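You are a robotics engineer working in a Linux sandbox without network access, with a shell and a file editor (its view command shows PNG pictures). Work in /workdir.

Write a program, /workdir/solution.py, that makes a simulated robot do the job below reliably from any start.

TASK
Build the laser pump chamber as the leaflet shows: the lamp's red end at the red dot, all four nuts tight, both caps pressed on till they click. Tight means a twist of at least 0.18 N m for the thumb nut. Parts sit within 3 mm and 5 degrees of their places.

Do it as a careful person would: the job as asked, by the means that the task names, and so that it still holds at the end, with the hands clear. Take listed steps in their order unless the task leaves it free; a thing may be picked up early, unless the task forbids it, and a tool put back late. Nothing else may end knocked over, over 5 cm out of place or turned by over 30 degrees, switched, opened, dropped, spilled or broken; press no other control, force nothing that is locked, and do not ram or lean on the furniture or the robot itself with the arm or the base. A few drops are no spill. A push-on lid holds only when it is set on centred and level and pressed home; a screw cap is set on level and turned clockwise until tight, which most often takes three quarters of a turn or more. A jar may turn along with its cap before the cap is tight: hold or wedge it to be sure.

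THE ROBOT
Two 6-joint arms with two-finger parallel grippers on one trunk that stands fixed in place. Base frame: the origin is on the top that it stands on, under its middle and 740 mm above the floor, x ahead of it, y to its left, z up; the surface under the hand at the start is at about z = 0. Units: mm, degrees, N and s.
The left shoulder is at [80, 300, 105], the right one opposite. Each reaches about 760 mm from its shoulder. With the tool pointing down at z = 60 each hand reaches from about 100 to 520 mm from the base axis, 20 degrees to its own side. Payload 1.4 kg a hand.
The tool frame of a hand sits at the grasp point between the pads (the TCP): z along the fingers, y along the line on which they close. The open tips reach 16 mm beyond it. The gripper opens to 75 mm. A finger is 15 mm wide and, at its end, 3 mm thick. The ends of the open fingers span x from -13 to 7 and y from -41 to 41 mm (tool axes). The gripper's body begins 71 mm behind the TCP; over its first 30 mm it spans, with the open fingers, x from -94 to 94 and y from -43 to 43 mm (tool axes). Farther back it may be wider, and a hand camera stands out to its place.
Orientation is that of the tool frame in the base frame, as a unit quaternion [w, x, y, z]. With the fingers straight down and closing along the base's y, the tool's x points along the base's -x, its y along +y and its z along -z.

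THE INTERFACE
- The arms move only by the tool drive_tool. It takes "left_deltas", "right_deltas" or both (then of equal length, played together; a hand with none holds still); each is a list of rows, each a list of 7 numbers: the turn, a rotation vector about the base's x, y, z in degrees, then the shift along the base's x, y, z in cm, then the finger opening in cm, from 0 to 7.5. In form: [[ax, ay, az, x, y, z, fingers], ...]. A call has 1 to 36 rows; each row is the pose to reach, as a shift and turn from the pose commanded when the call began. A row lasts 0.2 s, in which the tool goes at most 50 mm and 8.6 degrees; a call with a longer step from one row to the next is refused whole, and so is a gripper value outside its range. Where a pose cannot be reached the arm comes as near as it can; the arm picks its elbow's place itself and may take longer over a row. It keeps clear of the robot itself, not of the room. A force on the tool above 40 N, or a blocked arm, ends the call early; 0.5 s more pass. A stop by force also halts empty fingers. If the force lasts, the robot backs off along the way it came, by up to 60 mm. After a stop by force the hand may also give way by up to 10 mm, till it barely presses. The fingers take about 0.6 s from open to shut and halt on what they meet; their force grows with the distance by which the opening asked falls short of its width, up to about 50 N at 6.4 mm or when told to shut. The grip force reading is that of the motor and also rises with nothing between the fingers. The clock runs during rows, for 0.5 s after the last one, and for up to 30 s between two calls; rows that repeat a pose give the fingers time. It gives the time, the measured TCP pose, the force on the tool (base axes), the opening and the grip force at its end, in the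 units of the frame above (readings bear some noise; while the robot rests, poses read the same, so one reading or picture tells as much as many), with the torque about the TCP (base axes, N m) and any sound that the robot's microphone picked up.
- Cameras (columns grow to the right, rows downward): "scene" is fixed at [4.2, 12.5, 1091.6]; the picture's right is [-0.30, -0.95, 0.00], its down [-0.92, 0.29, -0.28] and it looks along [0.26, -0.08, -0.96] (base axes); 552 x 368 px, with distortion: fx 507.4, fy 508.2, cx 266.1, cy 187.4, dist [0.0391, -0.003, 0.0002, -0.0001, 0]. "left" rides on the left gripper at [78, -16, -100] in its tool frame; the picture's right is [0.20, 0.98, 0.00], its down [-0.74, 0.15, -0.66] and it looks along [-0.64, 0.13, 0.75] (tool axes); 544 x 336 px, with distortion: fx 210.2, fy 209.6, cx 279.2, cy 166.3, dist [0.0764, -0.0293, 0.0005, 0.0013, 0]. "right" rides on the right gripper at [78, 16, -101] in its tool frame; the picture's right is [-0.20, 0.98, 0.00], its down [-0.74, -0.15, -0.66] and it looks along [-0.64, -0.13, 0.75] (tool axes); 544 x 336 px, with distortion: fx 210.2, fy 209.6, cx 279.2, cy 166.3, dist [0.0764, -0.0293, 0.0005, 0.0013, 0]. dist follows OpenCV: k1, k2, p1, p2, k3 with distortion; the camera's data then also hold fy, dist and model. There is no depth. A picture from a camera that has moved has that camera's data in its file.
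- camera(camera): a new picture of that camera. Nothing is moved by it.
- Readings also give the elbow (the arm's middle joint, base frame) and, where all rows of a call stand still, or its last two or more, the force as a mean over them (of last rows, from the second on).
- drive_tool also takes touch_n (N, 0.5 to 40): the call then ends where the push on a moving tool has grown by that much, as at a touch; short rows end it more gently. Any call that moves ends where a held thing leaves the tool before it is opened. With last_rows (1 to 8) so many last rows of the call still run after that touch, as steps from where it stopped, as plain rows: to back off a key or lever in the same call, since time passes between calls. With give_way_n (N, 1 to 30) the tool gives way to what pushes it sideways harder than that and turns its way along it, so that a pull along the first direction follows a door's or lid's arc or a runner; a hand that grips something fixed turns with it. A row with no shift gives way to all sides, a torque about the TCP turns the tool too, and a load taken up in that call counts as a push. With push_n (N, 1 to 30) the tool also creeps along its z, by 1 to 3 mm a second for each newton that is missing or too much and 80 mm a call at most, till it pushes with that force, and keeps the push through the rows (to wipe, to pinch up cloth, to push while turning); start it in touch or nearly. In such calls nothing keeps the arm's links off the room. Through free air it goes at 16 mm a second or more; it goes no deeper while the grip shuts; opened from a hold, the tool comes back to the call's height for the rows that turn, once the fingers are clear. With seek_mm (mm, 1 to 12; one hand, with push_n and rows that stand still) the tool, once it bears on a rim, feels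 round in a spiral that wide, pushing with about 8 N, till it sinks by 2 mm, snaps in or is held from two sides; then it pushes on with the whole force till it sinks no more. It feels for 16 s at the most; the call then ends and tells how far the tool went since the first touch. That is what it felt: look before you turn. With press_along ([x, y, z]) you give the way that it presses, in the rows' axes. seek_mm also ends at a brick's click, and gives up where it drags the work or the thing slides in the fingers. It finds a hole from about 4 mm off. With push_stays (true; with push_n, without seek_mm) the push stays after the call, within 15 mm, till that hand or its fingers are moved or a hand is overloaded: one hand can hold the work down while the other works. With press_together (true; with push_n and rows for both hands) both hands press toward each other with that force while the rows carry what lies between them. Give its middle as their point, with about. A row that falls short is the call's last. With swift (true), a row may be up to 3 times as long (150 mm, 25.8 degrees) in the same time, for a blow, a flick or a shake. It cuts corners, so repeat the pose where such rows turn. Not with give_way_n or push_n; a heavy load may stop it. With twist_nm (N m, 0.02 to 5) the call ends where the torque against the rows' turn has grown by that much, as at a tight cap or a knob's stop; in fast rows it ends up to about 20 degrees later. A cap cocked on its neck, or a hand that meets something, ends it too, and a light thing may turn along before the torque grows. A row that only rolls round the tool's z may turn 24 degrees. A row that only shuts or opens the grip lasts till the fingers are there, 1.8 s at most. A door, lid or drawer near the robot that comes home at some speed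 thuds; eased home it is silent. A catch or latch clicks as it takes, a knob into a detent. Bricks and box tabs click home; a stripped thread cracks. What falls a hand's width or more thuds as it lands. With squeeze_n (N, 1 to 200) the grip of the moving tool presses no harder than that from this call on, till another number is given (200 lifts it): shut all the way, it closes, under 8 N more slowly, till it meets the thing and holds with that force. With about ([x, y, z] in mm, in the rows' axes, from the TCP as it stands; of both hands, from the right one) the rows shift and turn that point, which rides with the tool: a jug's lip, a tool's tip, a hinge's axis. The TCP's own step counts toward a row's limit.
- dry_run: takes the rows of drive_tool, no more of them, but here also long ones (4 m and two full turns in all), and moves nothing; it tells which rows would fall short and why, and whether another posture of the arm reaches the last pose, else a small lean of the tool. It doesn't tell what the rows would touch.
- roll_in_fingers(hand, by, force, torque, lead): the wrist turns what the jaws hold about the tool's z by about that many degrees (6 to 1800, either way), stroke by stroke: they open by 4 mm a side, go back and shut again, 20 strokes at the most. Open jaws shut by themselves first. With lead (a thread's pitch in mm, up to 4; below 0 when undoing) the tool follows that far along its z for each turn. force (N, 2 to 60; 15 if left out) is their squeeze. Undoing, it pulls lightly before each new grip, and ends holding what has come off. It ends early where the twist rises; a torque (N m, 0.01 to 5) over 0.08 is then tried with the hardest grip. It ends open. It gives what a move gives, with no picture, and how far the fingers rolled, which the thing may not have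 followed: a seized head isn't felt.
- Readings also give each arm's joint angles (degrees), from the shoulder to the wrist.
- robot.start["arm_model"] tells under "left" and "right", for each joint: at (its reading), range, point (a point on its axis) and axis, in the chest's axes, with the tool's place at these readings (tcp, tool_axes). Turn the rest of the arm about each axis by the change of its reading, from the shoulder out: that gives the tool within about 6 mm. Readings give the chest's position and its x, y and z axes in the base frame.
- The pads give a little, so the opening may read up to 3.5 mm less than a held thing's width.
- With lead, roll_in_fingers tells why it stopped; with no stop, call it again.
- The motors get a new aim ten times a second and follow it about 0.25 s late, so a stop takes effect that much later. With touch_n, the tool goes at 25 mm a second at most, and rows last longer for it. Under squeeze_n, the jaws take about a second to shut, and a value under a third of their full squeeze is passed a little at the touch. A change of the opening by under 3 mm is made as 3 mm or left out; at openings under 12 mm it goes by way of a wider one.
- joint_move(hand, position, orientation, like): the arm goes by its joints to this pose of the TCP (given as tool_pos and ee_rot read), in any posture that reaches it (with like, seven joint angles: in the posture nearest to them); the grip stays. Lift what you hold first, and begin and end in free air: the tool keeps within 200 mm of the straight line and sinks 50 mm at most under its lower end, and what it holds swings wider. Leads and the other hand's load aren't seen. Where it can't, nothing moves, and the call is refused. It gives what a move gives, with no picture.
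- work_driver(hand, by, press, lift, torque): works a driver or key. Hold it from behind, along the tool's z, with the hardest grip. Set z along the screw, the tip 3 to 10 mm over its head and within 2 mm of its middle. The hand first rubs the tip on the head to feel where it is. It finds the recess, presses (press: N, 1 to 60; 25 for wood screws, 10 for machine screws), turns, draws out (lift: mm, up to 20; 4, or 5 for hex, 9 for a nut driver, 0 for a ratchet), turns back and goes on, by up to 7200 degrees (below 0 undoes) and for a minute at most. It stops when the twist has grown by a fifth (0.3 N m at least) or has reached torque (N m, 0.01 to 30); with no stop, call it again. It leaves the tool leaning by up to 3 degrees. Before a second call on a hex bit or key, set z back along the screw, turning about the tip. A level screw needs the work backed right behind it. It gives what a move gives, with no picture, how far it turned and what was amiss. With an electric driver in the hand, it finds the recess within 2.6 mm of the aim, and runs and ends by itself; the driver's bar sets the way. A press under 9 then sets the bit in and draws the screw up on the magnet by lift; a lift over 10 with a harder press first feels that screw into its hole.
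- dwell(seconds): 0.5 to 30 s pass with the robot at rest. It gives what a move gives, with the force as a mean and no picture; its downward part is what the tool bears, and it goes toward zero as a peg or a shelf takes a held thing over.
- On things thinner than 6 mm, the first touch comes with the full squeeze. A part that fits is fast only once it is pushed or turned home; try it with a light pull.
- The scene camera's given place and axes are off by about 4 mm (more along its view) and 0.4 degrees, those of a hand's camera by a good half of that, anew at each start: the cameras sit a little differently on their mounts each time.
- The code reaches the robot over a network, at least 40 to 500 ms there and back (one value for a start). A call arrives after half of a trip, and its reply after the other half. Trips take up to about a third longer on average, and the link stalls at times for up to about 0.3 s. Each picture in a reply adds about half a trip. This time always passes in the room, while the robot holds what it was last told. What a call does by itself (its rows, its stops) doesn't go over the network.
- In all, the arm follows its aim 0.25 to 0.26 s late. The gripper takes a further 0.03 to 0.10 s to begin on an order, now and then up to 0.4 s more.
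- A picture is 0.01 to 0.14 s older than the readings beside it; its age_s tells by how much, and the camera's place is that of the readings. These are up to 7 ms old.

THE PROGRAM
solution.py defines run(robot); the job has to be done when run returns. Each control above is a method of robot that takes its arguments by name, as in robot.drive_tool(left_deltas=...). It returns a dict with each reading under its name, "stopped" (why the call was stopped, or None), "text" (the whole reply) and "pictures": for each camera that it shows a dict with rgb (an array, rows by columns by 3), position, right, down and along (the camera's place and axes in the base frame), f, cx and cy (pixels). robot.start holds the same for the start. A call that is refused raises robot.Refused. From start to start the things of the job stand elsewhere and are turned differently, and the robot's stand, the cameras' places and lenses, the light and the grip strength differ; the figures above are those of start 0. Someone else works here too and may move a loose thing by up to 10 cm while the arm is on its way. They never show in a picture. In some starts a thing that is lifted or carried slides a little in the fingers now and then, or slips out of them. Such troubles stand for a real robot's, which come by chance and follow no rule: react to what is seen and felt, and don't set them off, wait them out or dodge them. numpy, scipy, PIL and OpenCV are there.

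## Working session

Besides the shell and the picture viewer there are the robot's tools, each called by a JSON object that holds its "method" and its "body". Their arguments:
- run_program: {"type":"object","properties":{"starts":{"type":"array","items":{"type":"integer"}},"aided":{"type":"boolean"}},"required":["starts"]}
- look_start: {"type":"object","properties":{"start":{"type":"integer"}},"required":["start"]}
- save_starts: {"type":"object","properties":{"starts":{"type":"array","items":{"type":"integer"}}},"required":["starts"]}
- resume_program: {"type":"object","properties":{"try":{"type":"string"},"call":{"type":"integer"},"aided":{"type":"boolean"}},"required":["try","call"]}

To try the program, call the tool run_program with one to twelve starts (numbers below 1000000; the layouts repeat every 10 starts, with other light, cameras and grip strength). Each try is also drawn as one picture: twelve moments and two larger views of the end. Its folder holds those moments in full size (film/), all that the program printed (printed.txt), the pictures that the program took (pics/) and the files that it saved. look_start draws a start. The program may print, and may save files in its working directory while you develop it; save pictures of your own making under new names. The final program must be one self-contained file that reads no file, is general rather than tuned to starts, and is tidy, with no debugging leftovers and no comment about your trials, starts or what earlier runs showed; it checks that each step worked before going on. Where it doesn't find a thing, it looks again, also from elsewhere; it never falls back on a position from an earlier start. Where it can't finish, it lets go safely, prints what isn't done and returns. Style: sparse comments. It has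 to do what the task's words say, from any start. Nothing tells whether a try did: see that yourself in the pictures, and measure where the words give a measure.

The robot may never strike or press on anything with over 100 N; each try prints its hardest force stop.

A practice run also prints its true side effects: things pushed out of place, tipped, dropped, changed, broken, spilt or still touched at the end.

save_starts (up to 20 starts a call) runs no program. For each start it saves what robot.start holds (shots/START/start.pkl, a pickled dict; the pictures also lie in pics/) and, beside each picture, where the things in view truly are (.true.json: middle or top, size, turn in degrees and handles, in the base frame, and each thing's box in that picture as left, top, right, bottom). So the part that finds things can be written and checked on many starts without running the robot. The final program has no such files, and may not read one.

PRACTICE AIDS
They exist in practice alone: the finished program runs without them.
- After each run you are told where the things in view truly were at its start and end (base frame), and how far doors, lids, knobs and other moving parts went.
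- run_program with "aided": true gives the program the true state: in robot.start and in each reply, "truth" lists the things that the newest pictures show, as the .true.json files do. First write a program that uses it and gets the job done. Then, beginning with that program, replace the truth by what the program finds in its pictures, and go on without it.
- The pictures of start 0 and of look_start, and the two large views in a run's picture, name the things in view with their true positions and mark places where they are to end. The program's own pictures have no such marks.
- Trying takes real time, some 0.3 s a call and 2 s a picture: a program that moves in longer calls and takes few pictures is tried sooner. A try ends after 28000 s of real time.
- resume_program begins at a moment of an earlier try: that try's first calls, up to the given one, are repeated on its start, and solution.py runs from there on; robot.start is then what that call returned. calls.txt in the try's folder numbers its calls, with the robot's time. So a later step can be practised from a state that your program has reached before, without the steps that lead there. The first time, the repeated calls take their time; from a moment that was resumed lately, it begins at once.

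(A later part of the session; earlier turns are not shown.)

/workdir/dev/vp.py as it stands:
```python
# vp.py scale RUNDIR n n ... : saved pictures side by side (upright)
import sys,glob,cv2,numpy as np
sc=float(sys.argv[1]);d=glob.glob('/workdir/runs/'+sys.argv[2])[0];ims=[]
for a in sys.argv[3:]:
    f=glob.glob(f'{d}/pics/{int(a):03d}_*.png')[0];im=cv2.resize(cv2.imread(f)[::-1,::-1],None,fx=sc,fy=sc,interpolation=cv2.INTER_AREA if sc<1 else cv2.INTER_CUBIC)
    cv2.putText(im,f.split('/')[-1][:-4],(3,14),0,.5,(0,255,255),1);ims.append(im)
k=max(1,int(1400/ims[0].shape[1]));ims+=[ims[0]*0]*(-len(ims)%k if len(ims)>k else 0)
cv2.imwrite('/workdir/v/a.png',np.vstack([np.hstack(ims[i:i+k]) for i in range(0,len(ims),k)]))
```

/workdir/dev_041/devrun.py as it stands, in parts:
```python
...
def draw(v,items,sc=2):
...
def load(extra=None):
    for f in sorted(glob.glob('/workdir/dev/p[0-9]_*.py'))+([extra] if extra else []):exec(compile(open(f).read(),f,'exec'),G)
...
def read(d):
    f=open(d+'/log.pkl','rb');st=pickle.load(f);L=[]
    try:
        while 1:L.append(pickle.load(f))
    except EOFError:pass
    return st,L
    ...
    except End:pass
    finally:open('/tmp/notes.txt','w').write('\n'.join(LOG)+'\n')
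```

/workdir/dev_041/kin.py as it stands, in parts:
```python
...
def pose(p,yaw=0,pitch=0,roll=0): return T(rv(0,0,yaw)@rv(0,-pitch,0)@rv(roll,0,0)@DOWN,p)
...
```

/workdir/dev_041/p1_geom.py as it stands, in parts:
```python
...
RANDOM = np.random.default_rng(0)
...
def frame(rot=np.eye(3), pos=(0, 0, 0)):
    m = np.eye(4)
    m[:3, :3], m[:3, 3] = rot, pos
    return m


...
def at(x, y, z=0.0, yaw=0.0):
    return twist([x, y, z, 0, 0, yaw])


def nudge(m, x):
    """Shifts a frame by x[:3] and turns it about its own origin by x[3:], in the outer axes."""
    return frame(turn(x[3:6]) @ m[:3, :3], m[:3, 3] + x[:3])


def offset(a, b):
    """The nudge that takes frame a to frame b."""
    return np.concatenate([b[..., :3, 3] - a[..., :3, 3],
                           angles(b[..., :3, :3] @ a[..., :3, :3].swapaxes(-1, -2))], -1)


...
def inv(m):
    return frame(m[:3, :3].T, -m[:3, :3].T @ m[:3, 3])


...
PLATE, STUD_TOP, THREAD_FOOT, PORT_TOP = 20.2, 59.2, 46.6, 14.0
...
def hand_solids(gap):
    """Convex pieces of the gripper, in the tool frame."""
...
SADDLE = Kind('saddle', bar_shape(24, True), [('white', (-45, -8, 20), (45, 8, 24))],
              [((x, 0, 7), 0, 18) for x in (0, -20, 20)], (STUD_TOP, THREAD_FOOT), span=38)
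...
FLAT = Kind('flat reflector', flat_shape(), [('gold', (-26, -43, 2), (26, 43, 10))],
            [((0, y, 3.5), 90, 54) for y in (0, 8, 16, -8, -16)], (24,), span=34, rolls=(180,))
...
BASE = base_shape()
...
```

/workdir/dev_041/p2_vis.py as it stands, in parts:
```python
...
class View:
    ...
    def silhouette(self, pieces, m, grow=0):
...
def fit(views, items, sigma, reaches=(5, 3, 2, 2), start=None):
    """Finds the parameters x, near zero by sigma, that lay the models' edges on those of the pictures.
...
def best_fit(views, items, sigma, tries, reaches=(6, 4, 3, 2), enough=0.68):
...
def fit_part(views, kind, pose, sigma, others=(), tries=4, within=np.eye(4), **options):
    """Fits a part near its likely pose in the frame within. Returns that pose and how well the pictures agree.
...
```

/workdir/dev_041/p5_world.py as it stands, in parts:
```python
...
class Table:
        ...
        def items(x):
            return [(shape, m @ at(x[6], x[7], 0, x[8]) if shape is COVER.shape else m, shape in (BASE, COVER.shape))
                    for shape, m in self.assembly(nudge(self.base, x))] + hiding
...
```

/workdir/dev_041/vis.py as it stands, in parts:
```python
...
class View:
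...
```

View /workdir/v/a.png

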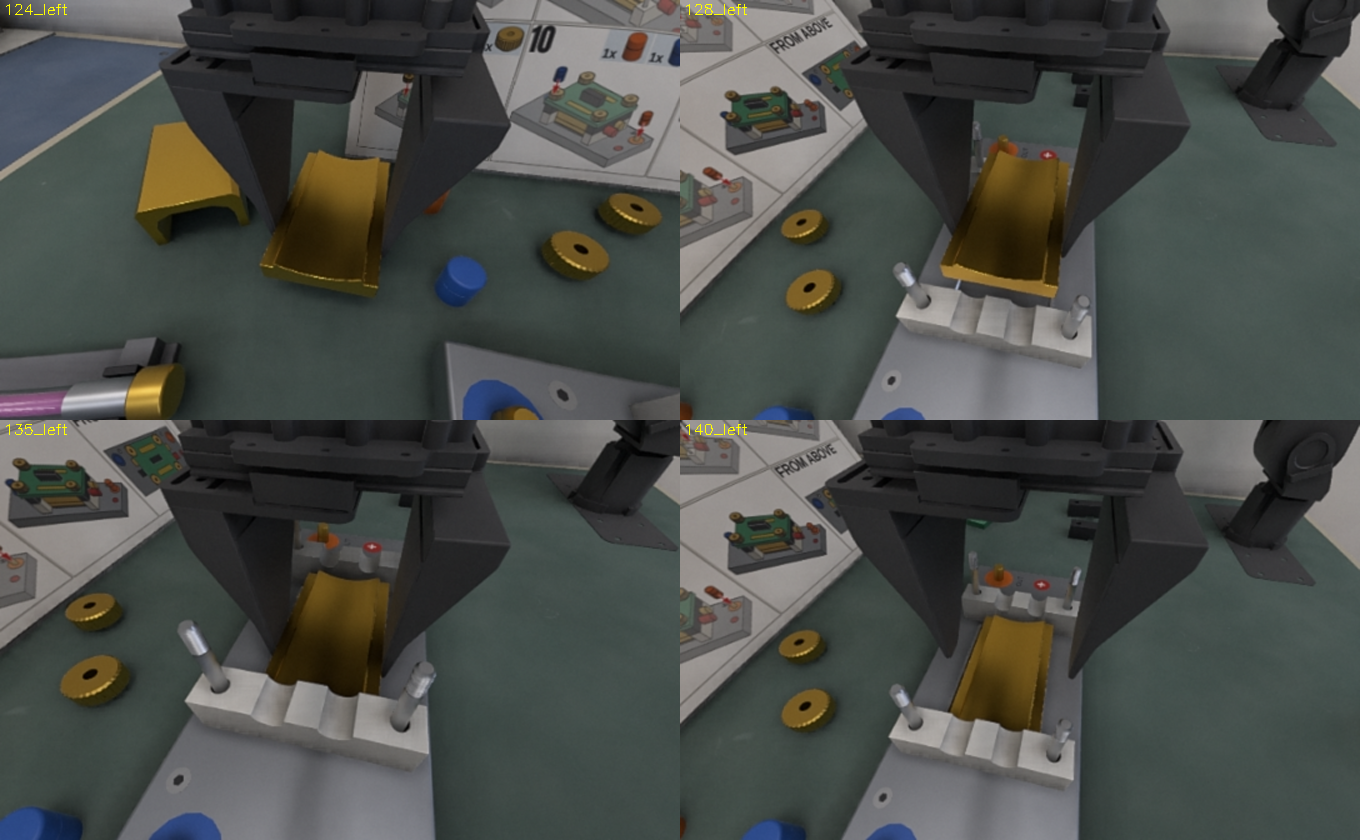

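```bash
cd /workdir && cat > dev/sp.py <<'EOF'
# standalone pictures as Views
import sys,json,glob;sys.path.insert(0,'/workdir/dev')
import devrun;devrun.load();G=devrun.G;globals().update({k:v for k,v in G.items() if not k.startswith('__')})
def spic(run,n,gap=60):
    f=glob.glob(f'/workdir/runs/{run}/pics/{n:03d}_*.png')[0];p=json.load(open(f[:-3]+'json'));p['rgb']=cv2.imread(f)[...,::-1]
    v=View(p);v.pose=frame(Rotation.from_matrix(np.array([p['right'],p['down'],p['along']]).T).as_matrix(),p['position'])
    s=1 if 'left' in f else -1
    ax=np.array([[.2*s,.98,0],[-.74,.15*s,-.66],[-.64,.13*s,.75]]).T
    v.mount=frame(Rotation.from_matrix(ax).as_matrix(),(78,-16*s,-100.5))
    v.free&=~v.silhouette(hand_solids(gap),v.pose@inv(v.mount),5)
    return v
def anchor(v,base,others=(),tries=60):
    b0=at(*base,PLATE)
    x,s=best_fit([v],lambda x:[(BASE,nudge(b0,x),True)]+[(sh,nudge(b0,x)@m,f) for sh,m,f in others],[9,9,9,3.5,3.5,3],tries,(14,9,5,3,2,2),enough=.7)
    v.pose=b0@inv(nudge(b0,x))@v.pose
    return x,s
EOF
cat > /tmp/a.py <<'EOF'
exec(open('/workdir/dev/sp.py').read())
b=at(333,0,PLATE);ims=[]
sad=[(SADDLE.shape,at(0,y),True) for y in(-54,54)]
for n,gap,z in((128,54,35),(135,54,0),(140,63,0),(153,10,0)):
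    v=spic('041_start133',n,gap)
    x,s=anchor(v,(333,0),sad+[(FLAT.shape,at(0,0,z),False)])
    oth=[(BASE,b)]+[(sh,b@m) for sh,m,f in sad]
    print(n,x,s)
    for st in (0,-4,-7):
        p,sh=fit_part([v],FLAT,b@at(st,0,z),[1.5,1.5,2+z/5,1,1,1],oth,4)
        print('   ',st,offset(b,p),round(sh,2))
    p,sh=fit_part([v],FLAT,b@at(0,0,z),[5,2,3+z/5,1,4,2],oth,30)
    print('   wide',offset(b,p),round(sh,2))
    ims.append(devrun.draw(v,[(FLAT.shape,p,True)]+[(*o,True) for o in oth],2)[150:650,200:900])
cv2.imwrite('/workdir/v/a.png',np.vstack([np.hstack(ims[:2]),np.hstack(ims[2:])]))
EOF
OMP_NUM_THREADS=1 python3 /tmp/a.py
```

```text
128 [ -4.06 -11.3    4.92  -4.13  -0.23  -0.69] 0.34889439900990654
    0 [-1.27  0.27 35.38 -0.8  -0.01  0.03] 0.44
    -4 [-1.59 -2.39 32.75 -1.28  0.67 -0.12] 0.46
    -7 [-8.78 -2.84 39.08  0.02  1.07 -1.64] 0.37
   wide [-6.57  0.75 46.27  1.95 -0.2  -0.62] 0.61
135 [ -3.5  -12.86   0.78  -0.56  -1.2   -0.45] 0.4248027227792524
    0 [-0.91 -2.26  2.58  0.06  0.05 -0.4 ] 0.5
    -4 [-1.67  0.03 -4.98  0.86  0.92 -1.31] 0.37
    -7 [-6.58 -1.81  4.07  0.61 -0.15  0.72] 0.31
   wide [-1.87 -2.23  4.71 -1.84  1.59  0.28] 0.52
140 [-4.77 -9.21  9.62 -2.87 -0.57  0.21] 0.38692274318024955
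    0 [-0.57 -5.27 -4.15  0.4   0.18 -0.25] 0.62
    -4 [-0.64 -5.24 -3.95  0.46  0.51 -0.24] 0.62
    -7 [-6.62 -1.07 -3.21 -0.3   0.75 -0.62] 0.44
   wide [ 0.03 -5.55 -5.77 -0.07 -3.61 -0.43] 0.68
153 [-1.13 -1.7   3.27  1.06 -0.99 -0.33] 0.9479868372638683
    0 [0. 0. 0. 0. 0. 0.] 0.0
    -4 [-4.  0.  0.  0.  0.  0.] 0.0
    -7 [-7.  0.  0.  0.  0.  0.] 0.0
   wide [0. 0. 0. 0. 0. 0.] 0.0
```

View /workdir/v/a.png

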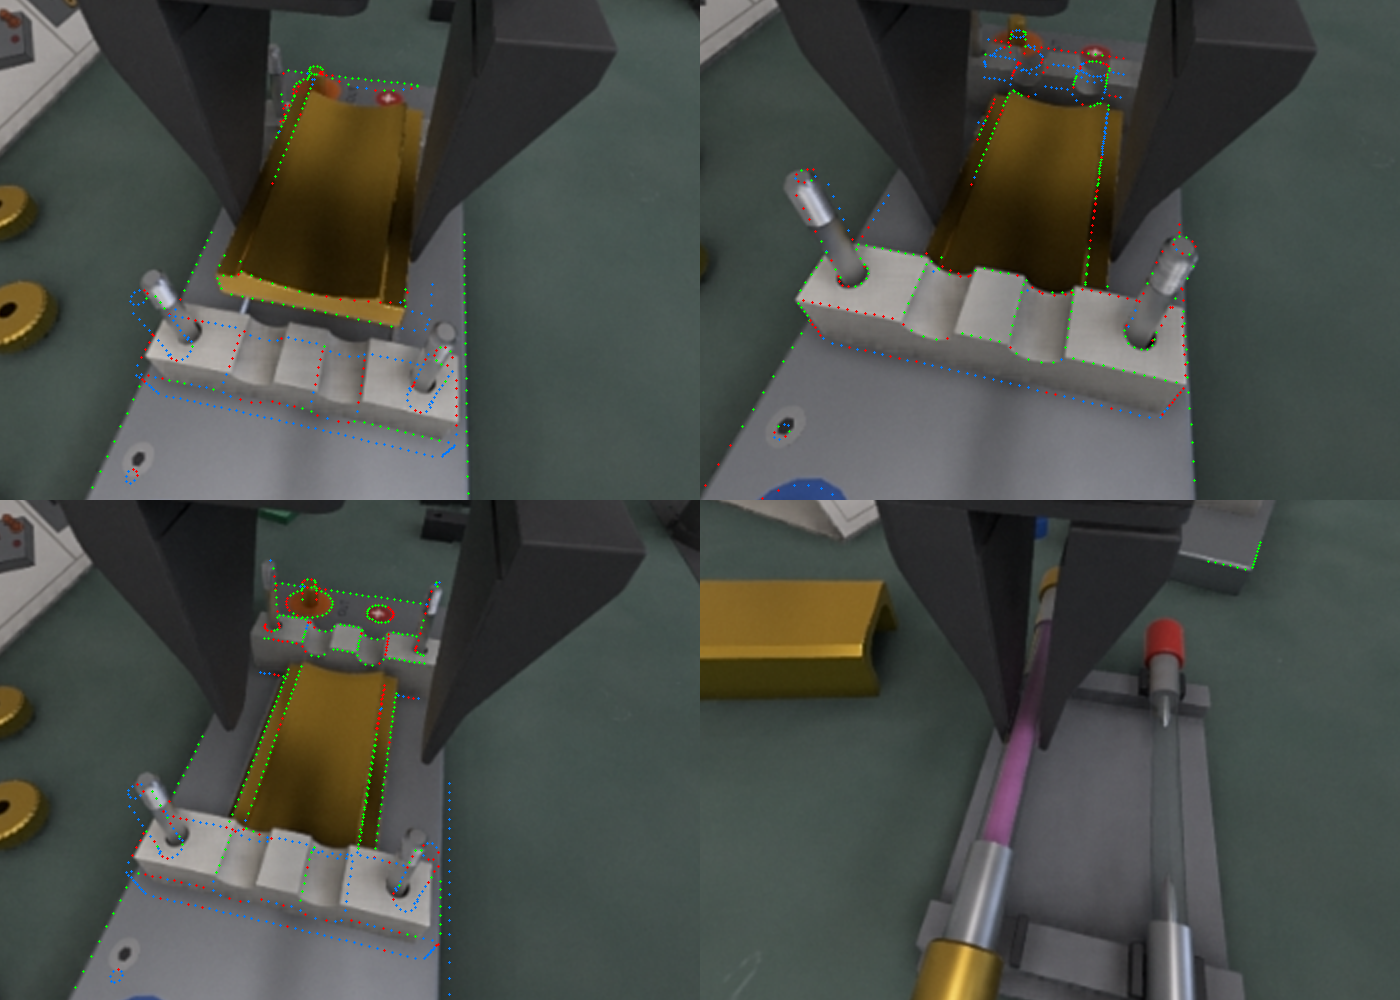

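```bash
cd /workdir && python3 - <<'EOF'
s=open('dev/sp.py').read()
a=s.index('def anchor')
s=s[:a]+'''def anchor(v,base,others=(),tries=40):
    b0=at(*base,PLATE);sg=np.array([9,9,9,3.5,3.5,3.])
    it=lambda x:[(BASE,nudge(b0,x),True)]+[(sh,nudge(b0,x)@m,f) for sh,m,f in others]
    x,s=best_fit([v],it,sg,tries,(14,9,5,3,2,2),enough=.7)
    for i in range(80):
        if s>.7:break
        y,t=fit([v],it,sg*2,(8,5,3,2,2),x+RANDOM.normal(size=6)*sg*.35)
        if t>s:x,s=y,t
    v.pose=b0@inv(nudge(b0,x))@v.pose
    return x,s
'''
open('dev/sp.py','w').write(s)
EOF
sed -i 's/(153,10,0)/(157,10,0)/' /tmp/a.py; OMP_NUM_THREADS=1 python3 /tmp/a.py
```

```text
128 [ -4.17 -16.02   3.77  -3.17  -0.84  -0.37] 0.7009601717892572
    0 [-0.71 -0.18 34.41  1.19 -0.39 -0.56] 0.6
    -4 [-0.75 -0.18 34.42  1.18 -0.29 -0.56] 0.61
    -7 [-7.26  1.38 37.19  0.16  0.52 -1.18] 0.41
   wide [-0.78  0.35 34.49  0.66 -0.06 -0.6 ] 0.61
135 [ -3.48 -13.85   3.76  -3.43  -1.17  -0.3 ] 0.6359855572435428
    0 [-1.18 -2.6  -0.19  0.37  0.14 -0.75] 0.54
    -4 [-1.7  -1.76  0.72  0.61  0.46  0.26] 0.48
    -7 [-6.43 -0.41  0.39  0.41 -0.03 -0.43] 0.29
   wide [ 4.31 -1.6  -3.    0.19  3.93  1.47] 0.53
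140 [ -3.28 -14.62   5.09  -3.39  -1.01  -0.28] 0.7056656036616341
    0 [-1.76 -0.65 -0.33  0.32 -0.5   0.18] 0.67
    -4 [-1.84 -0.67 -0.06  0.22 -0.12  0.2 ] 0.66
    -7 [-7.9  -0.35  0.85 -0.21  0.15 -0.11] 0.47
   wide [-2.09 -0.71  0.58  0.65  3.01  0.14] 0.71
157 [-3.68  2.56  3.02 -3.43 -0.93 -0.33] 0.43267682906876065
    0 [-0.68  0.25  2.1  -0.33  0.01 -0.44] 0.43
    -4 [-3.09 -0.87 -2.57  0.4   0.4   0.23] 0.3
    -7 [-7.59  0.08  2.24  0.16 -0.51  0.27] 0.46
   wide [-1.71 -1.01 -2.61 -0.56  1.88 -0.66] 0.49
```

View /workdir/v/a.png

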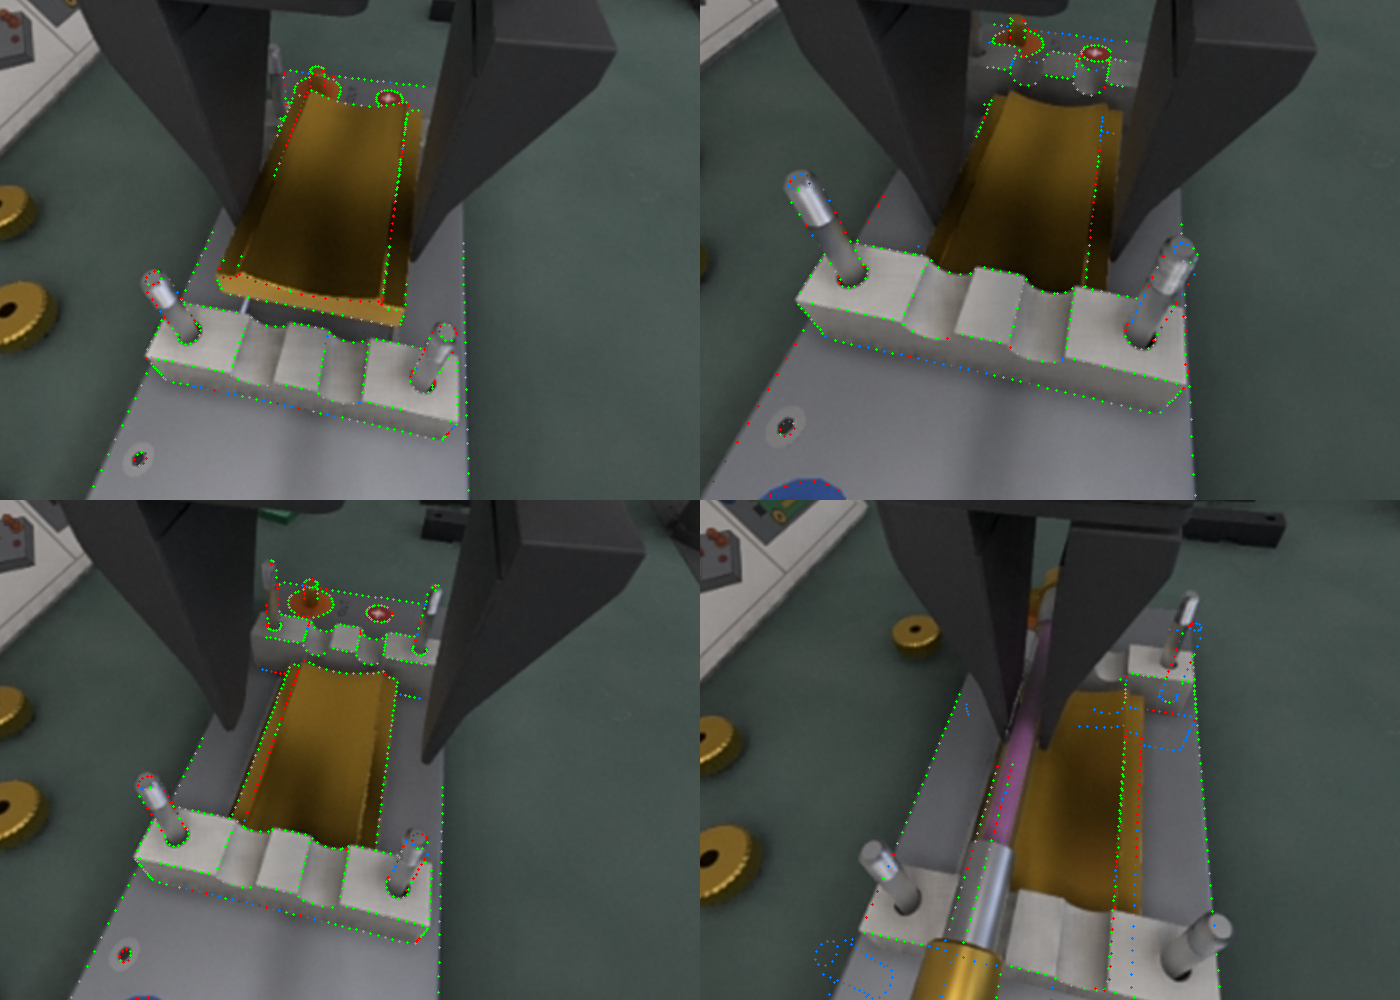

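```bash
cd /workdir && for r in 026 030 031 032 039; do grep -H "PLACED flat" runs/${r}_*/notes.txt | sed 's/runs\///;s/\/notes.txt//;s/PLACED flat reflector//'; done | cut -c1-110
```

```text
026_start50:#114  0.57 [0.5 1.0 0.3 0.2 -0.3 0.3] T[333.0 1.0 27.0]y-90t0
026_start51:#144  0.53 [0.1 1.3 0.2 0.0 -0.4 0.3] T[333.0 -49.0 27.0]y-90t0
026_start52:#112  0.54 [-0.0 0.9 0.5 -0.0 -0.2 -0.1] T[333.0 -49.0 27.0]y-90t0
026_start53:#144  0.54 [0.2 1.0 -0.1 0.1 -0.2 0.4] T[333.0 1.0 27.0]y-90t0
026_start54:#114  0.53 [0.1 1.0 0.6 0.1 -0.2 0.7] T[333.0 -49.0 27.0]y-90t0
026_start55:#113  0.61 [0.0 0.9 0.3 0.1 -0.3 0.2] T[333.0 -49.0 27.0]y-90t0
026_start56:#125  0.56 [-0.1 1.1 0.1 0.0 -0.0 0.3] T[333.0 1.0 27.0]y-90t0
026_start57:#111  0.52 [-0.0 -0.1 0.2 0.6 -0.6 0.1] T[333.0 0.0 27.0]y-90t0
026_start59:#144  0.62 [-0.2 1.0 0.1 -0.3 -0.3 0.4] T[333.0 1.0 27.0]y-90t0
030_start77:#109  0.63 [0.3 1.1 0.2 0.1 -0.2 0.5] T[333.0 1.0 27.0]y-90t0
030_start78:#126  0.62 [0.3 0.8 0.6 0.3 -0.3 0.1] T[333.0 1.0 27.0]y-90t0
030_start80:#113  0.55 [-0.2 0.6 0.6 0.2 -0.0 0.4] T[333.0 0.0 27.0]y-90t0
030_start81:#111  0.58 [0.2 0.4 0.3 0.0 -0.4 0.2] T[333.0 -50.0 27.0]y-90t0
030_start82:#114  0.58 [0.2 1.1 0.1 0.1 -0.4 -0.1] T[333.0 -49.0 27.0]y-90t0
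030_start83:#111  0.58 [-0.1 1.0 0.1 0.1 -0.2 0.1] T[333.0 1.0 27.0]y-90t0
030_start84:#283  0.61 [-0.1 1.4 0.3 -0.0 -0.3 0.0] T[333.0 -49.0 27.0]y-90t0
030_start85:#170  0.46 [0.4 0.5 0.4 0.1 -0.3 0.2] T[333.0 -50.0 27.0]y-90t0
030_start86:#110  0.58 [-0.0 1.4 0.3 -0.0 -0.3 0.6] T[333.0 1.0 27.0]y-90t0
030_start87:#115  0.61 [0.4 1.4 0.2 -0.0 -0.3 0.2] T[333.0 2.0 27.0]y-90t0
030_start88:#114  0.53 [0.4 0.9 0.3 -0.1 -0.3 0.2] T[333.0 1.0 27.0]y-90t0
030_start89:#192  0.62 [0.2 0.4 0.2 -0.2 -0.3 -0.0] T[333.0 0.0 27.0]y-90t0
031_start100:#139  0.56 [-0.0 0.7 -0.1 0.3 -0.0 0.5] T[333.0 1.0 27.0]y-90t0
031_start85:#128  0.45 [0.0 -0.4 0.3 0.2 -0.2 0.2] T[333.0 -51.0 27.0]y-90t0
031_start90:#122  0.47 [-0.0 0.8 0.5 -0.2 -0.3 0.1] T[333.0 0.0 27.0]y-90t0
031_start91:#110  0.60 [0.3 0.3 0.4 0.1 -0.2 -0.1] T[333.0 -50.0 27.0]y-90t0
031_start92:#111  0.59 [-0.3 -0.5 0.4 -0.0 -0.1 0.1] T[333.0 -51.0 27.0]y-90t0
031_start93:#127  0.59 [-0.1 0.5 0.4 0.0 -0.2 0.4] T[333.0 0.0 27.0]y-90t0
031_start94:#121  0.47 [-0.0 -0.1 0.3 -0.3 0.0 0.6] T[333.0 -51.0 27.0]y-90t0
031_start95:#132  0.54 [0.1 1.1 0.4 -0.0 -0.2 0.5] T[333.0 -49.0 27.0]y-90t0
031_start96:#114  0.56 [0.1 1.1 0.3 0.2 -0.2 0.6] T[333.0 1.0 27.0]y-90t0
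031_start97:#109  0.53 [0.2 -0.2 0.5 0.7 -0.2 0.8] T[333.0 0.0 27.0]y-90t0
031_start98:#122  0.50 [0.5 -0.3 -0.3 1.6 -0.5 0.5] T[333.0 1.0 27.0]y-90t0
031_start99:#122  0.60 [0.2 1.1 0.0 0.1 -0.5 0.1] T[333.0 1.0 27.0]y-90t0
032_start102:#194  0.49 [0.3 0.9 0.1 -0.0 -0.5 0.3] T[333.0 -49.0 27.0]y-90t0
032_start103:#214  0.49 [0.4 0.4 0.1 0.2 -0.3 0.1] T[333.0 1.0 27.0]y-90t0
032_start105:#170  0.61 [2.6 -1.0 0.7 0.6 -1.4 -0.2] T[336.0 -49.0 29.0]y-90t3
032_start106:#181  0.56 [0.2 0.9 0.3 0.2 -0.3 0.6] T[333.0 1.0 27.0]y-90t0
032_start107:#172  0.57 [-0.2 0.1 -0.1 1.4 -0.1 0.4] T[333.0 1.0 27.0]y-90t0
032_start108:#210  0.49 [0.0 0.1 -0.2 0.7 -0.4 0.1] T[333.0 1.0 27.0]y-90t0
032_start109:#290  0.61 [-0.2 -0.5 0.3 0.5 -0.2 0.1] T[333.0 0.0 27.0]y-90t0
032_start110:#154  0.51 [-0.1 0.6 0.2 0.2 -0.4 0.2] T[333.0 1.0 27.0]y-90t0
032_start111:#236  0.51 [0.4 -0.2 0.3 0.2 -0.2 0.4] T[333.0 -50.0 27.0]y-90t0
032_start112:#201  0.54 [0.5 0.8 0.0 -0.0 -0.4 -0.0] T[333.0 -49.0 27.0]y-90t0
039_start113:#111  0.62 [0.4 1.5 0.5 0.3 -0.3 0.3] T[333.0 2.0 27.0]y-90t0
039_start114:#115  0.63 [-0.0 0.1 0.5 -0.0 -0.3 -0.1] T[333.0 -50.0 27.0]y-90t0
039_start115:#114  0.63 [0.4 0.8 0.3 0.1 -0.2 0.1] T[333.0 -49.0 27.0]y-90t0
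039_start116:#110  0.56 [0.3 0.3 0.2 -0.0 -0.2 0.3] T[333.0 0.0 27.0]y-90t0
039_start117:#115  0.54 [0.3 1.2 0.5 0.1 -0.3 0.4] T[333.0 1.0 27.0]y-90t0
039_start118:#112  0.60 [0.3 -0.1 -0.5 1.1 -0.3 0.4] T[333.0 1.0 27.0]y-90t0
039_start119:#113  0.56 [0.2 0.7 -0.1 0.1 -0.3 0.6] T[333.0 1.0 27.0]y-90t0
039_start120:#126  0.55 [-0.1 0.8 0.3 0.1 -0.2 0.2] T[333.0 1.0 27.0]y-90t0
039_start121:#124  0.48 [0.4 0.4 0.0 -0.0 -0.5 0.4] T[333.0 -49.0 27.0]y-90t0
039_start122:#112  0.52 [0.6 1.0 0.1 0.1 -0.5 0.1] T[333.0 -49.0 27.0]y-90t0
039_start123:#112  0.49 [0.0 0.7 0.5 0.0 -0.1 0.3] T[333.0 1.0 27.0]y-90t0
039_start124:#143  0.56 [0.3 -0.4 0.2 0.6 -0.3 0.4] T[333.0 -50.0 27.0]y-90t0
```

```bash
cd /workdir && cat > /tmp/b.py <<'EOF'
import re,glob,numpy as np,collections
np.set_printoptions(suppress=True,precision=1,linewidth=200)
D=collections.defaultdict(list)
for f in sorted(glob.glob('runs/03[0129]_*/notes.txt')):
    for l in open(f):
        m=re.match(r'#(\d+) PLACED (.*?) ([\d.]+) \[(.*?)\] (.*)',l)
        if m:
            k=re.sub(r'(far|near|left|right) ','',m[2]);D[k].append((f[5:17],m[1],float(m[3]),np.array(m[4].split(),float),m[5]))
for k,v in D.items():
    a=np.array([x[3] for x in v if x[2]>.4]);s=np.array([x[2] for x in v])
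    print(k,len(v),'unseen',(s<=.4).sum(),'share5',np.percentile(s,5).round(2),'med',np.median(a,0),'p95',np.percentile(abs(a),95,axis=0))
    if 'nut' in k or 'cap' in k:continue
    for x in v:
        if abs(x[3][0])>1.1 or x[2]<=.4:print('     ',*x)
EOF
python3 /tmp/b.py
```

```text
saddle 94 unseen 0 share5 0.87 med [ 0.2 -0.6 -0.9 -0.7 -0.4 -0.1] p95 [1.3 1.1 1.4 1.6 0.7 0.5]
      031_start95/ 107 0.91 [ 1.3 -0.3 -1.  -1.2 -0.6 -0. ] T[334.0 4.0 32.0]y-90t0
      031_start96/ 87 0.91 [ 1.3 -0.5 -1.1 -0.3 -0.4 -0.4] T[334.0 54.0 32.0]y-90t0
      031_start97/ 85 0.91 [ 1.5 -0.4 -1.5 -1.2 -0.4 -0.2] T[333.0 54.0 32.0]y-90t0
      032_start102 148 0.86 [ 1.5 -0.7 -1.3 -0.6 -0.4 -0.2] T[333.0 4.0 32.0]y-90t0
      032_start106 153 0.93 [ 1.3 -0.8 -1.3 -0.6 -0.4 -0. ] T[333.0 54.0 32.0]y-90t0
      032_start110 84 0.87 [ 1.2 -0.9 -1.6 -0.8 -0.6 -0. ] T[333.0 -54.0 32.0]y-90t0
      032_start110 130 0.87 [ 1.2 -1.1 -1.4 -1.  -0.4 -0.3] T[333.0 54.0 32.0]y-90t0
      039_start114 90 0.87 [ 1.2 -0.8 -1.  -0.7 -0.5 -0. ] T[333.0 4.0 32.0]y-90t0
      039_start116 84 0.87 [ 1.5 -1.1 -1.3 -0.9 -0.6 -0.3] T[334.0 54.0 32.0]y-90t0
flat reflector 46 unseen 0 share5 0.47 med [ 0.2  0.6  0.3  0.1 -0.3  0.2] p95 [0.5 1.4 0.6 1.  0.5 0.6]
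      032_start105 170 0.61 [ 2.6 -1.   0.7  0.6 -1.4 -0.2] T[336.0 -49.0 29.0]y-90t3
laser rod 48 unseen 0 share5 0.58 med [ 0.6 -0.1  0.1 -0.3  0.  -0.1] p95 [1.2 2.5 3.  1.3 0.  0.5]
      030_start84/ 305 0.74 [ 1.3 -0.5 -3.  -0.3 -0.   0.1] T[347.0 -50.0 44.0]y90t9
      032_start106 226 0.65 [ 1.3 -3.6 -3.2 -2.   0.  -0.3] T[347.0 -2.0 44.0]y-90t9
      032_start106 233 0.67 [ 1.3 -3.  -4.  -1.6  0.  -0.2] T[347.0 -2.0 44.0]y-90t9
lamp 46 unseen 0 share5 0.5 med [ 0.2  0.7 -2.2 -0.2  0.  -0.1] p95 [0.9 1.9 2.9 1.3 0.  0.4]
arched reflector 122 unseen 0 share5 0.66 med [0.2 0.5 0.6 0.2 0.  0. ] p95 [1.1 1.6 1.3 1.9 0.8 0.4]
      030_start85/ 262 0.8 [ 2.9 -0.3  2.3  0.7  3.8 -0.6] T[337.0 -50.0 48.0]y-91t4
      030_start85/ 488 0.8 [ 2.9 -0.4  2.3  0.6  3.4 -0.7] T[337.0 -51.0 48.0]y-91t4
      030_start85/ 495 0.8 [ 2.  -1.1  2.6  0.4  3.6 -0.2] T[336.0 -51.0 48.0]y-90t4
      031_start99/ 228 0.68 [ 1.2  0.8 -0.4  0.2 -1.4 -0.2] T[334.0 -1.0 46.0]y-90t0
clamp 95 unseen 0 share5 0.53 med [-0.2 -0.3 -0.4 -0.1  0.1 -0.1] p95 [1.3 1.2 2.9 1.  1.2 1. ]
      030_start80/ 206 0.65 [-2.   0.3  2.3 -0.4  0.2 -0.6] T[333.0 -55.0 53.0]y-90t0
      030_start84/ 378 0.67 [-1.2  0.7  0.9 -0.2  0.3 -0.5] T[333.0 -104.0 53.0]y-90t0
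      030_start86/ 229 0.79 [-1.5  0.2  2.  -0.2  0.3 -0.3] T[334.0 54.0 53.0]y-90t0
      030_start87/ 227 0.64 [-1.6  0.2  2.8 -0.3  0.3  0. ] T[333.0 -54.0 53.0]y-90t0
      030_start88/ 257 0.65 [-1.3  0.8  1.  -0.9  1.1 -0.3] T[333.0 54.0 53.0]y-90t0
      031_start94/ 250 0.75 [ 1.4 -0.7 -1.4 -0.4 -0.1 -0.1] T[333.0 4.0 53.0]y-90t0
      032_start106 455 0.65 [ 1.3 -0.7 -1.7 -0.7 -0.1  0.2] T[333.0 54.0 53.0]y-90t0
      039_start119 251 0.71 [ 1.6  0.2 -1.6 -0.7  0.  -0.1] T[333.0 55.0 53.0]y-90t0
cover 44 unseen 0 share5 0.73 med [-0.2 -0.6 -0.2 -0.1 -0.2  0. ] p95 [0.8 0.8 0.4 0.2 0.4 0.3]
thumb nut 145 unseen 0 share5 0.66 med [ 0.  -0.3  0.3  0.   0.   0. ] p95 [0.5 0.6 1.1 0.4 0.4 0. ]
blue cap 42 unseen 0 share5 0.45 med [-0.1  0.   0.6 -0.1  0.3  0. ] p95 [0.4 0.3 1.2 0.5 0.6 0. ]
orange cap 46 unseen 0 share5 0.55 med [ 0.2  0.2  0.7 -0.1 -0.3  0. ] p95 [0.5 0.5 1.6 0.4 1.  0. ]
```

```bash
cd /workdir && ls runs/041_start130/pics | grep png | sed -n '62,200p' | sed 's/_right.png/r/;s/_left.png/l/' | tr '\n' ' '; ls runs/041_start130/film
```

```text
176l 182l 186l 190l 193l 196l 199l 206l 210l 215r 218r 222r 229r 231r 233r 236r 238r 240r 244r 247r 251r 254r 262r 266r 271r 278r 282r 286r 291r 300r 303r 305r 310r 313r 317r 328r 330r 332r 336r 340r 343r 349r 351r 353r 358r 361r 364r 375r 377r 379r 383r 387r 391r 401r 403r 406r 410r 413r 416r 427r 429r 431r 436r 439r 444r 454r 456r 458r 463r 466r 469r 479r 481r 483r 488r 491r 494r 505r 507r 509r 512r 514r 516r 520r 523r 526r 535r 537r 540r 543r 546r 550r 553r 565r 569r 573r 576r 581r 587r 589r 591r 594r 596r 598r 601r 604r 608r 612r 617r 621r 624r 627r 633r 637r 727r 731l 734l 739l 742l 826l 830r 833r 837r 841r 930r 933r 936r 941r 944r 00_0s.png
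01_51s.png
02_126s.png
03_208s.png
04_335s.png
05_551s.png
06_892s.png
07_1142s.png
08_1419s.png
09_1751s.png
10_2157s.png
11_2644s.png
```

View /workdir/runs/041_start130/film.png

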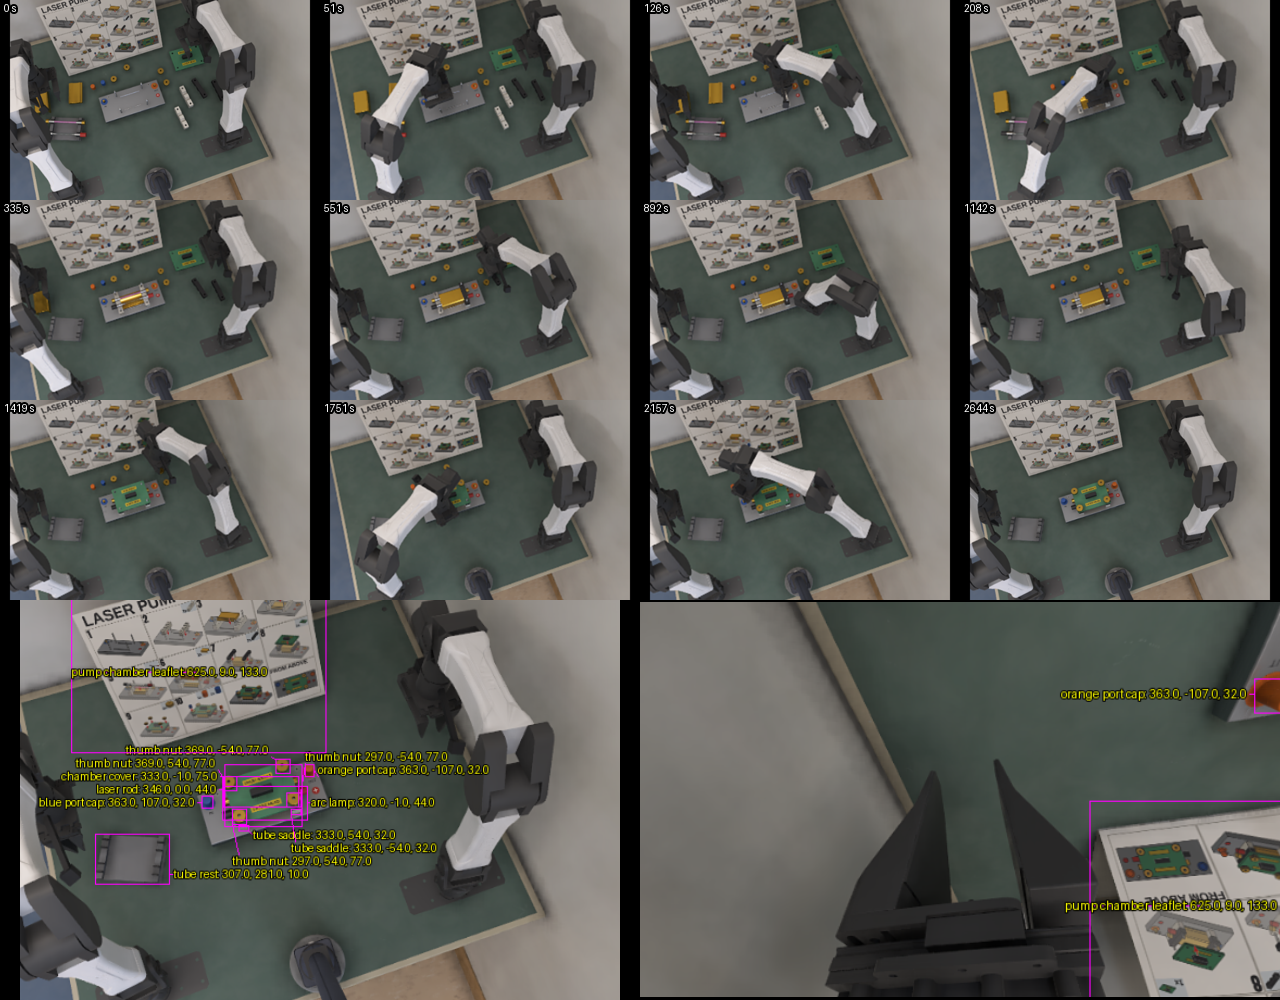

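```bash
cd /workdir && python3 dev/vp.py 0.51 041_start130 291 300 313 317 328 340 343 349 361 364 375 387 391 403 413 416 427 439 444 454 466 469 479 491 494 505 514 523 526 537
```

```text
(no output)
```

View /workdir/v/a.png

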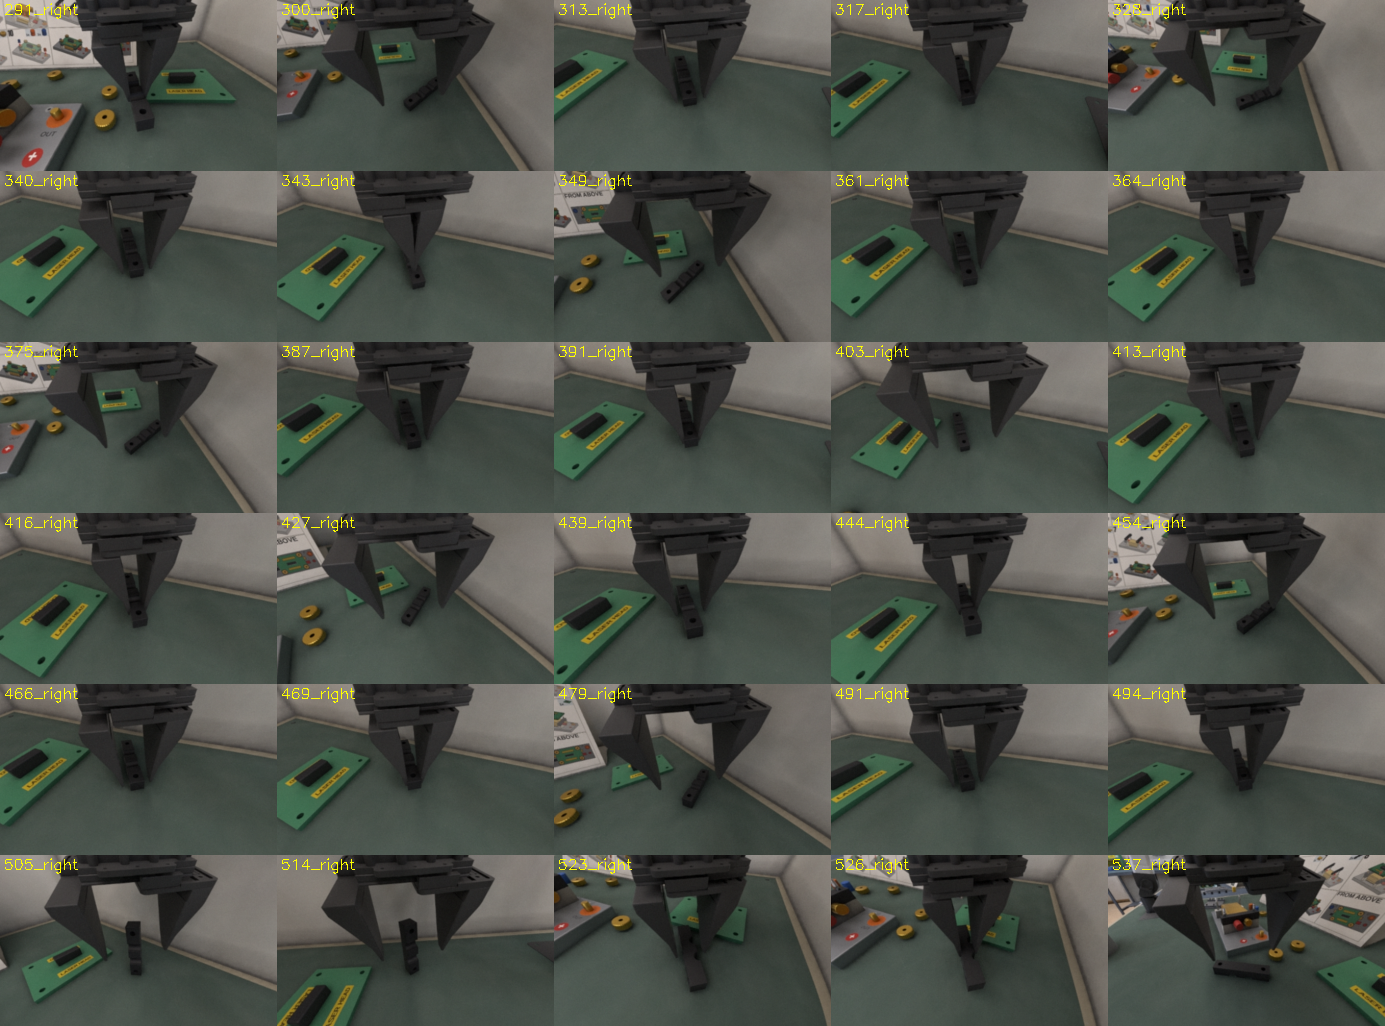

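```bash
cd /workdir && cat dev/mv.py; cat dev/x10.py; ls runs/039_start120/state_*; grep -E "world|CHECK|PLACED" runs/039_start120/notes.txt | cut -c1-600 | head -24; awk '$1>=255 && $1<=300' runs/041_start130/calls.txt | tr '\n' ';'
```

```text
# offline: plans for the saved fallen cases
import sys;sys.path.insert(0,'/workdir/dev')
from ffe import *
Job.is_open=lambda *a:True
def show(job,kind,pose,tag):
    tb=job.table;t=time.time();devrun.LOG.clear()
    seat=next(s for s in tb.seats if s.kind is kind and s.found is None)
    direct=[] if kind.is_toppled(pose) else list(job.plans(kind,pose,tb.base@seat.local))
    p=job.plan_move(kind,pose,0)
    print(tag,kind.name[:6],pose[:3,3].round(),f'tilt{tilt(pose):.0f} direct',len(direct),f'{min([d.cost for d in direct],default=0):.0f}','|',devrun.LOG[-1][3:].replace(kind.name,'') if p else 'NO MOVE',[k.name for k,_ in tb.neighbours(kind,pose)],f'{time.time()-t:.0f}s')
if __name__=='__main__':
  for f in sys.argv[1:]:
    job,views,kind,spot,T=case(f);tb=job.table
    pose=tb.find_fallen(views,kind,spot if spot.ndim==2 else at(*spot,150)@at(*-kind.middle));show(job,kind,pose,f[7:-4])
# resume after a drop: right the toppled part, stop
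def patch(job):
    def build(self):
        seat=next(s for s in self.table.seats if not s.fast);kind=seat.kind
        self.examine(kind,self.where)
        for i in range(5):
            bad=[p for p in self.table.poses(kind) if kind.is_toppled(p)]
            if not bad:break
            try:self.move(self.plan_move(kind,bad[0],2*i))
            except Retry as e:
                print(e);self.free_hands();self.examine(*e.lost)
    Job.build=build
runs/039_start120/state_126.pkl
runs/039_start120/state_151.pkl
runs/039_start120/state_173.pkl
runs/039_start120/state_198.pkl
runs/039_start120/state_223.pkl
runs/039_start120/state_264.pkl
runs/039_start120/state_292.pkl
runs/039_start120/state_386.pkl
runs/039_start120/state_40.pkl
runs/039_start120/state_498.pkl
runs/039_start120/state_616.pkl
runs/039_start120/state_67.pkl
runs/039_start120/state_727.pkl
runs/039_start120/state_760.pkl
runs/039_start120/state_92.pkl
#40 world [337.6 -0.3 20.2] [536.0 -215.5 0.0 536.0 220.5 0.0] [('saddle', [204.0, -164.0, -1.0], 5), ('orange cap', [451.0, 129.0, -1.0], 0), ('flat reflector', [451.0, 204.0, 1.0], 75), ('thumb nut', [488.0, -28.0, 1.0], 0), ('saddle', [279.0, -216.0, -2.0], 5), ('blue cap', [455.0, 88.0, -1.0], 0), ('thumb nut', [456.0, 41.0, 1.0], 0), ('thumb nut', [422.0, -156.0, 0.0], 0), ('thumb nut', [368.0, -163.0, -0.0], 0), ('cover', [449.0, -285.0, -1.0], 177), ('clamp', [264.0, -352.0, -2.0], 2), ('arched reflector', [453.0, 339.0, -0.0], 82), ('clamp', [297.0, -282.0, -3.0], 10), ('laser rod', [3
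#40 CHECKPOINT
#67 PLACED right saddle 0.92 [0.6 -1.0 -0.9 -1.0 -0.6 -0.2] T[333.0 -54.0 32.0]y-90t0
#67 CHECKPOINT
#92 PLACED left saddle 0.89 [0.8 -0.9 -1.1 -1.1 -0.3 -0.6] T[333.0 54.0 32.0]y-91t0
#92 CHECKPOINT
#126 PLACED flat reflector 0.55 [-0.1 0.8 0.3 0.1 -0.2 0.2] T[333.0 1.0 27.0]y-90t0
#126 CHECKPOINT
#151 PLACED laser rod 0.62 [0.1 -1.2 0.6 0.2 0.0 -0.1] T[346.0 -2.0 44.0]y90t7
#151 CHECKPOINT
#173 PLACED lamp 0.49 [0.4 -1.1 -2.5 -0.8 -0.0 0.3] T[320.0 0.0 44.0]y-90t9
#173 CHECKPOINT
#198 PLACED arched reflector 0.67 [0.5 0.9 0.5 -0.2 0.5 0.1] T[334.0 1.0 46.0]y-90t0
#198 CHECKPOINT
#223 PLACED right clamp 0.71 [-0.8 1.0 0.6 0.6 0.4 -0.4] T[333.0 -54.0 53.0]y-90t0
#223 CHECKPOINT
#227 PLACED arched reflector 0.83 [0.8 0.9 0.6 0.6 -0.2 0.1] T[334.0 1.0 46.0]y-90t0
#234 PLACED arched reflector 0.80 [-0.2 -0.9 0.3 0.5 -0.4 0.2] T[333.0 -1.0 46.0]y-90t0
#264 PLACED left clamp 0.80 [0.1 0.1 -1.7 0.0 0.2 -0.7] T[333.0 54.0 53.0]y89t0
#264 CHECKPOINT
#292 PLACED cover 0.79 [-0.2 -0.5 -0.3 -0.2 -0.3 -0.3] T[333.0 -1.0 75.0]y-90t0
#292 CHECKPOINT
#386 PLACED far right thumb nut 0.80 [0.3 -0.4 0.1 -0.0 -0.1 0.0] T[369.0 -54.0 77.0]y-25t0
#386 CHECKPOINT
255 567.9 s drive_tool;256 569.0 s drive_tool;257 571.6 s drive_tool;258 573.1 s drive_tool;259 579.7 s drive_tool;260 579.9 s camera;261 583.7 s drive_tool;262 583.9 s camera;263 587.7 s drive_tool;264 587.9 s camera;265 607.3 s dry_run;266 609.0 s dry_run;267 612.6 s drive_tool;268 612.9 s camera;269 614.4 s drive_tool;270 616.4 s drive_tool;271 616.6 s camera;272 618.0 s drive_tool;273 619.5 s drive_tool;274 620.8 s drive_tool;275 621.1 s camera;276 629.5 s drive_tool;277 631.4 s drive_tool;278 632.8 s drive_tool;279 635.0 s drive_tool;280 636.1 s drive_tool;281 637.5 s drive_tool;282 639.5 s drive_tool;283 641.0 s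 drive_tool;284 647.2 s drive_tool;285 647.5 s camera;286 651.2 s drive_tool;287 651.5 s camera;288 655.2 s drive_tool;289 655.5 s camera;290 674.6 s dry_run;291 676.4 s dry_run;292 679.2 s drive_tool;293 679.5 s camera;294 681.1 s drive_tool;295 683.0 s drive_tool;296 683.3 s camera;297 684.9 s drive_tool;298 686.2 s drive_tool;299 686.5 s camera;300 687.5 s drive_tool;
```

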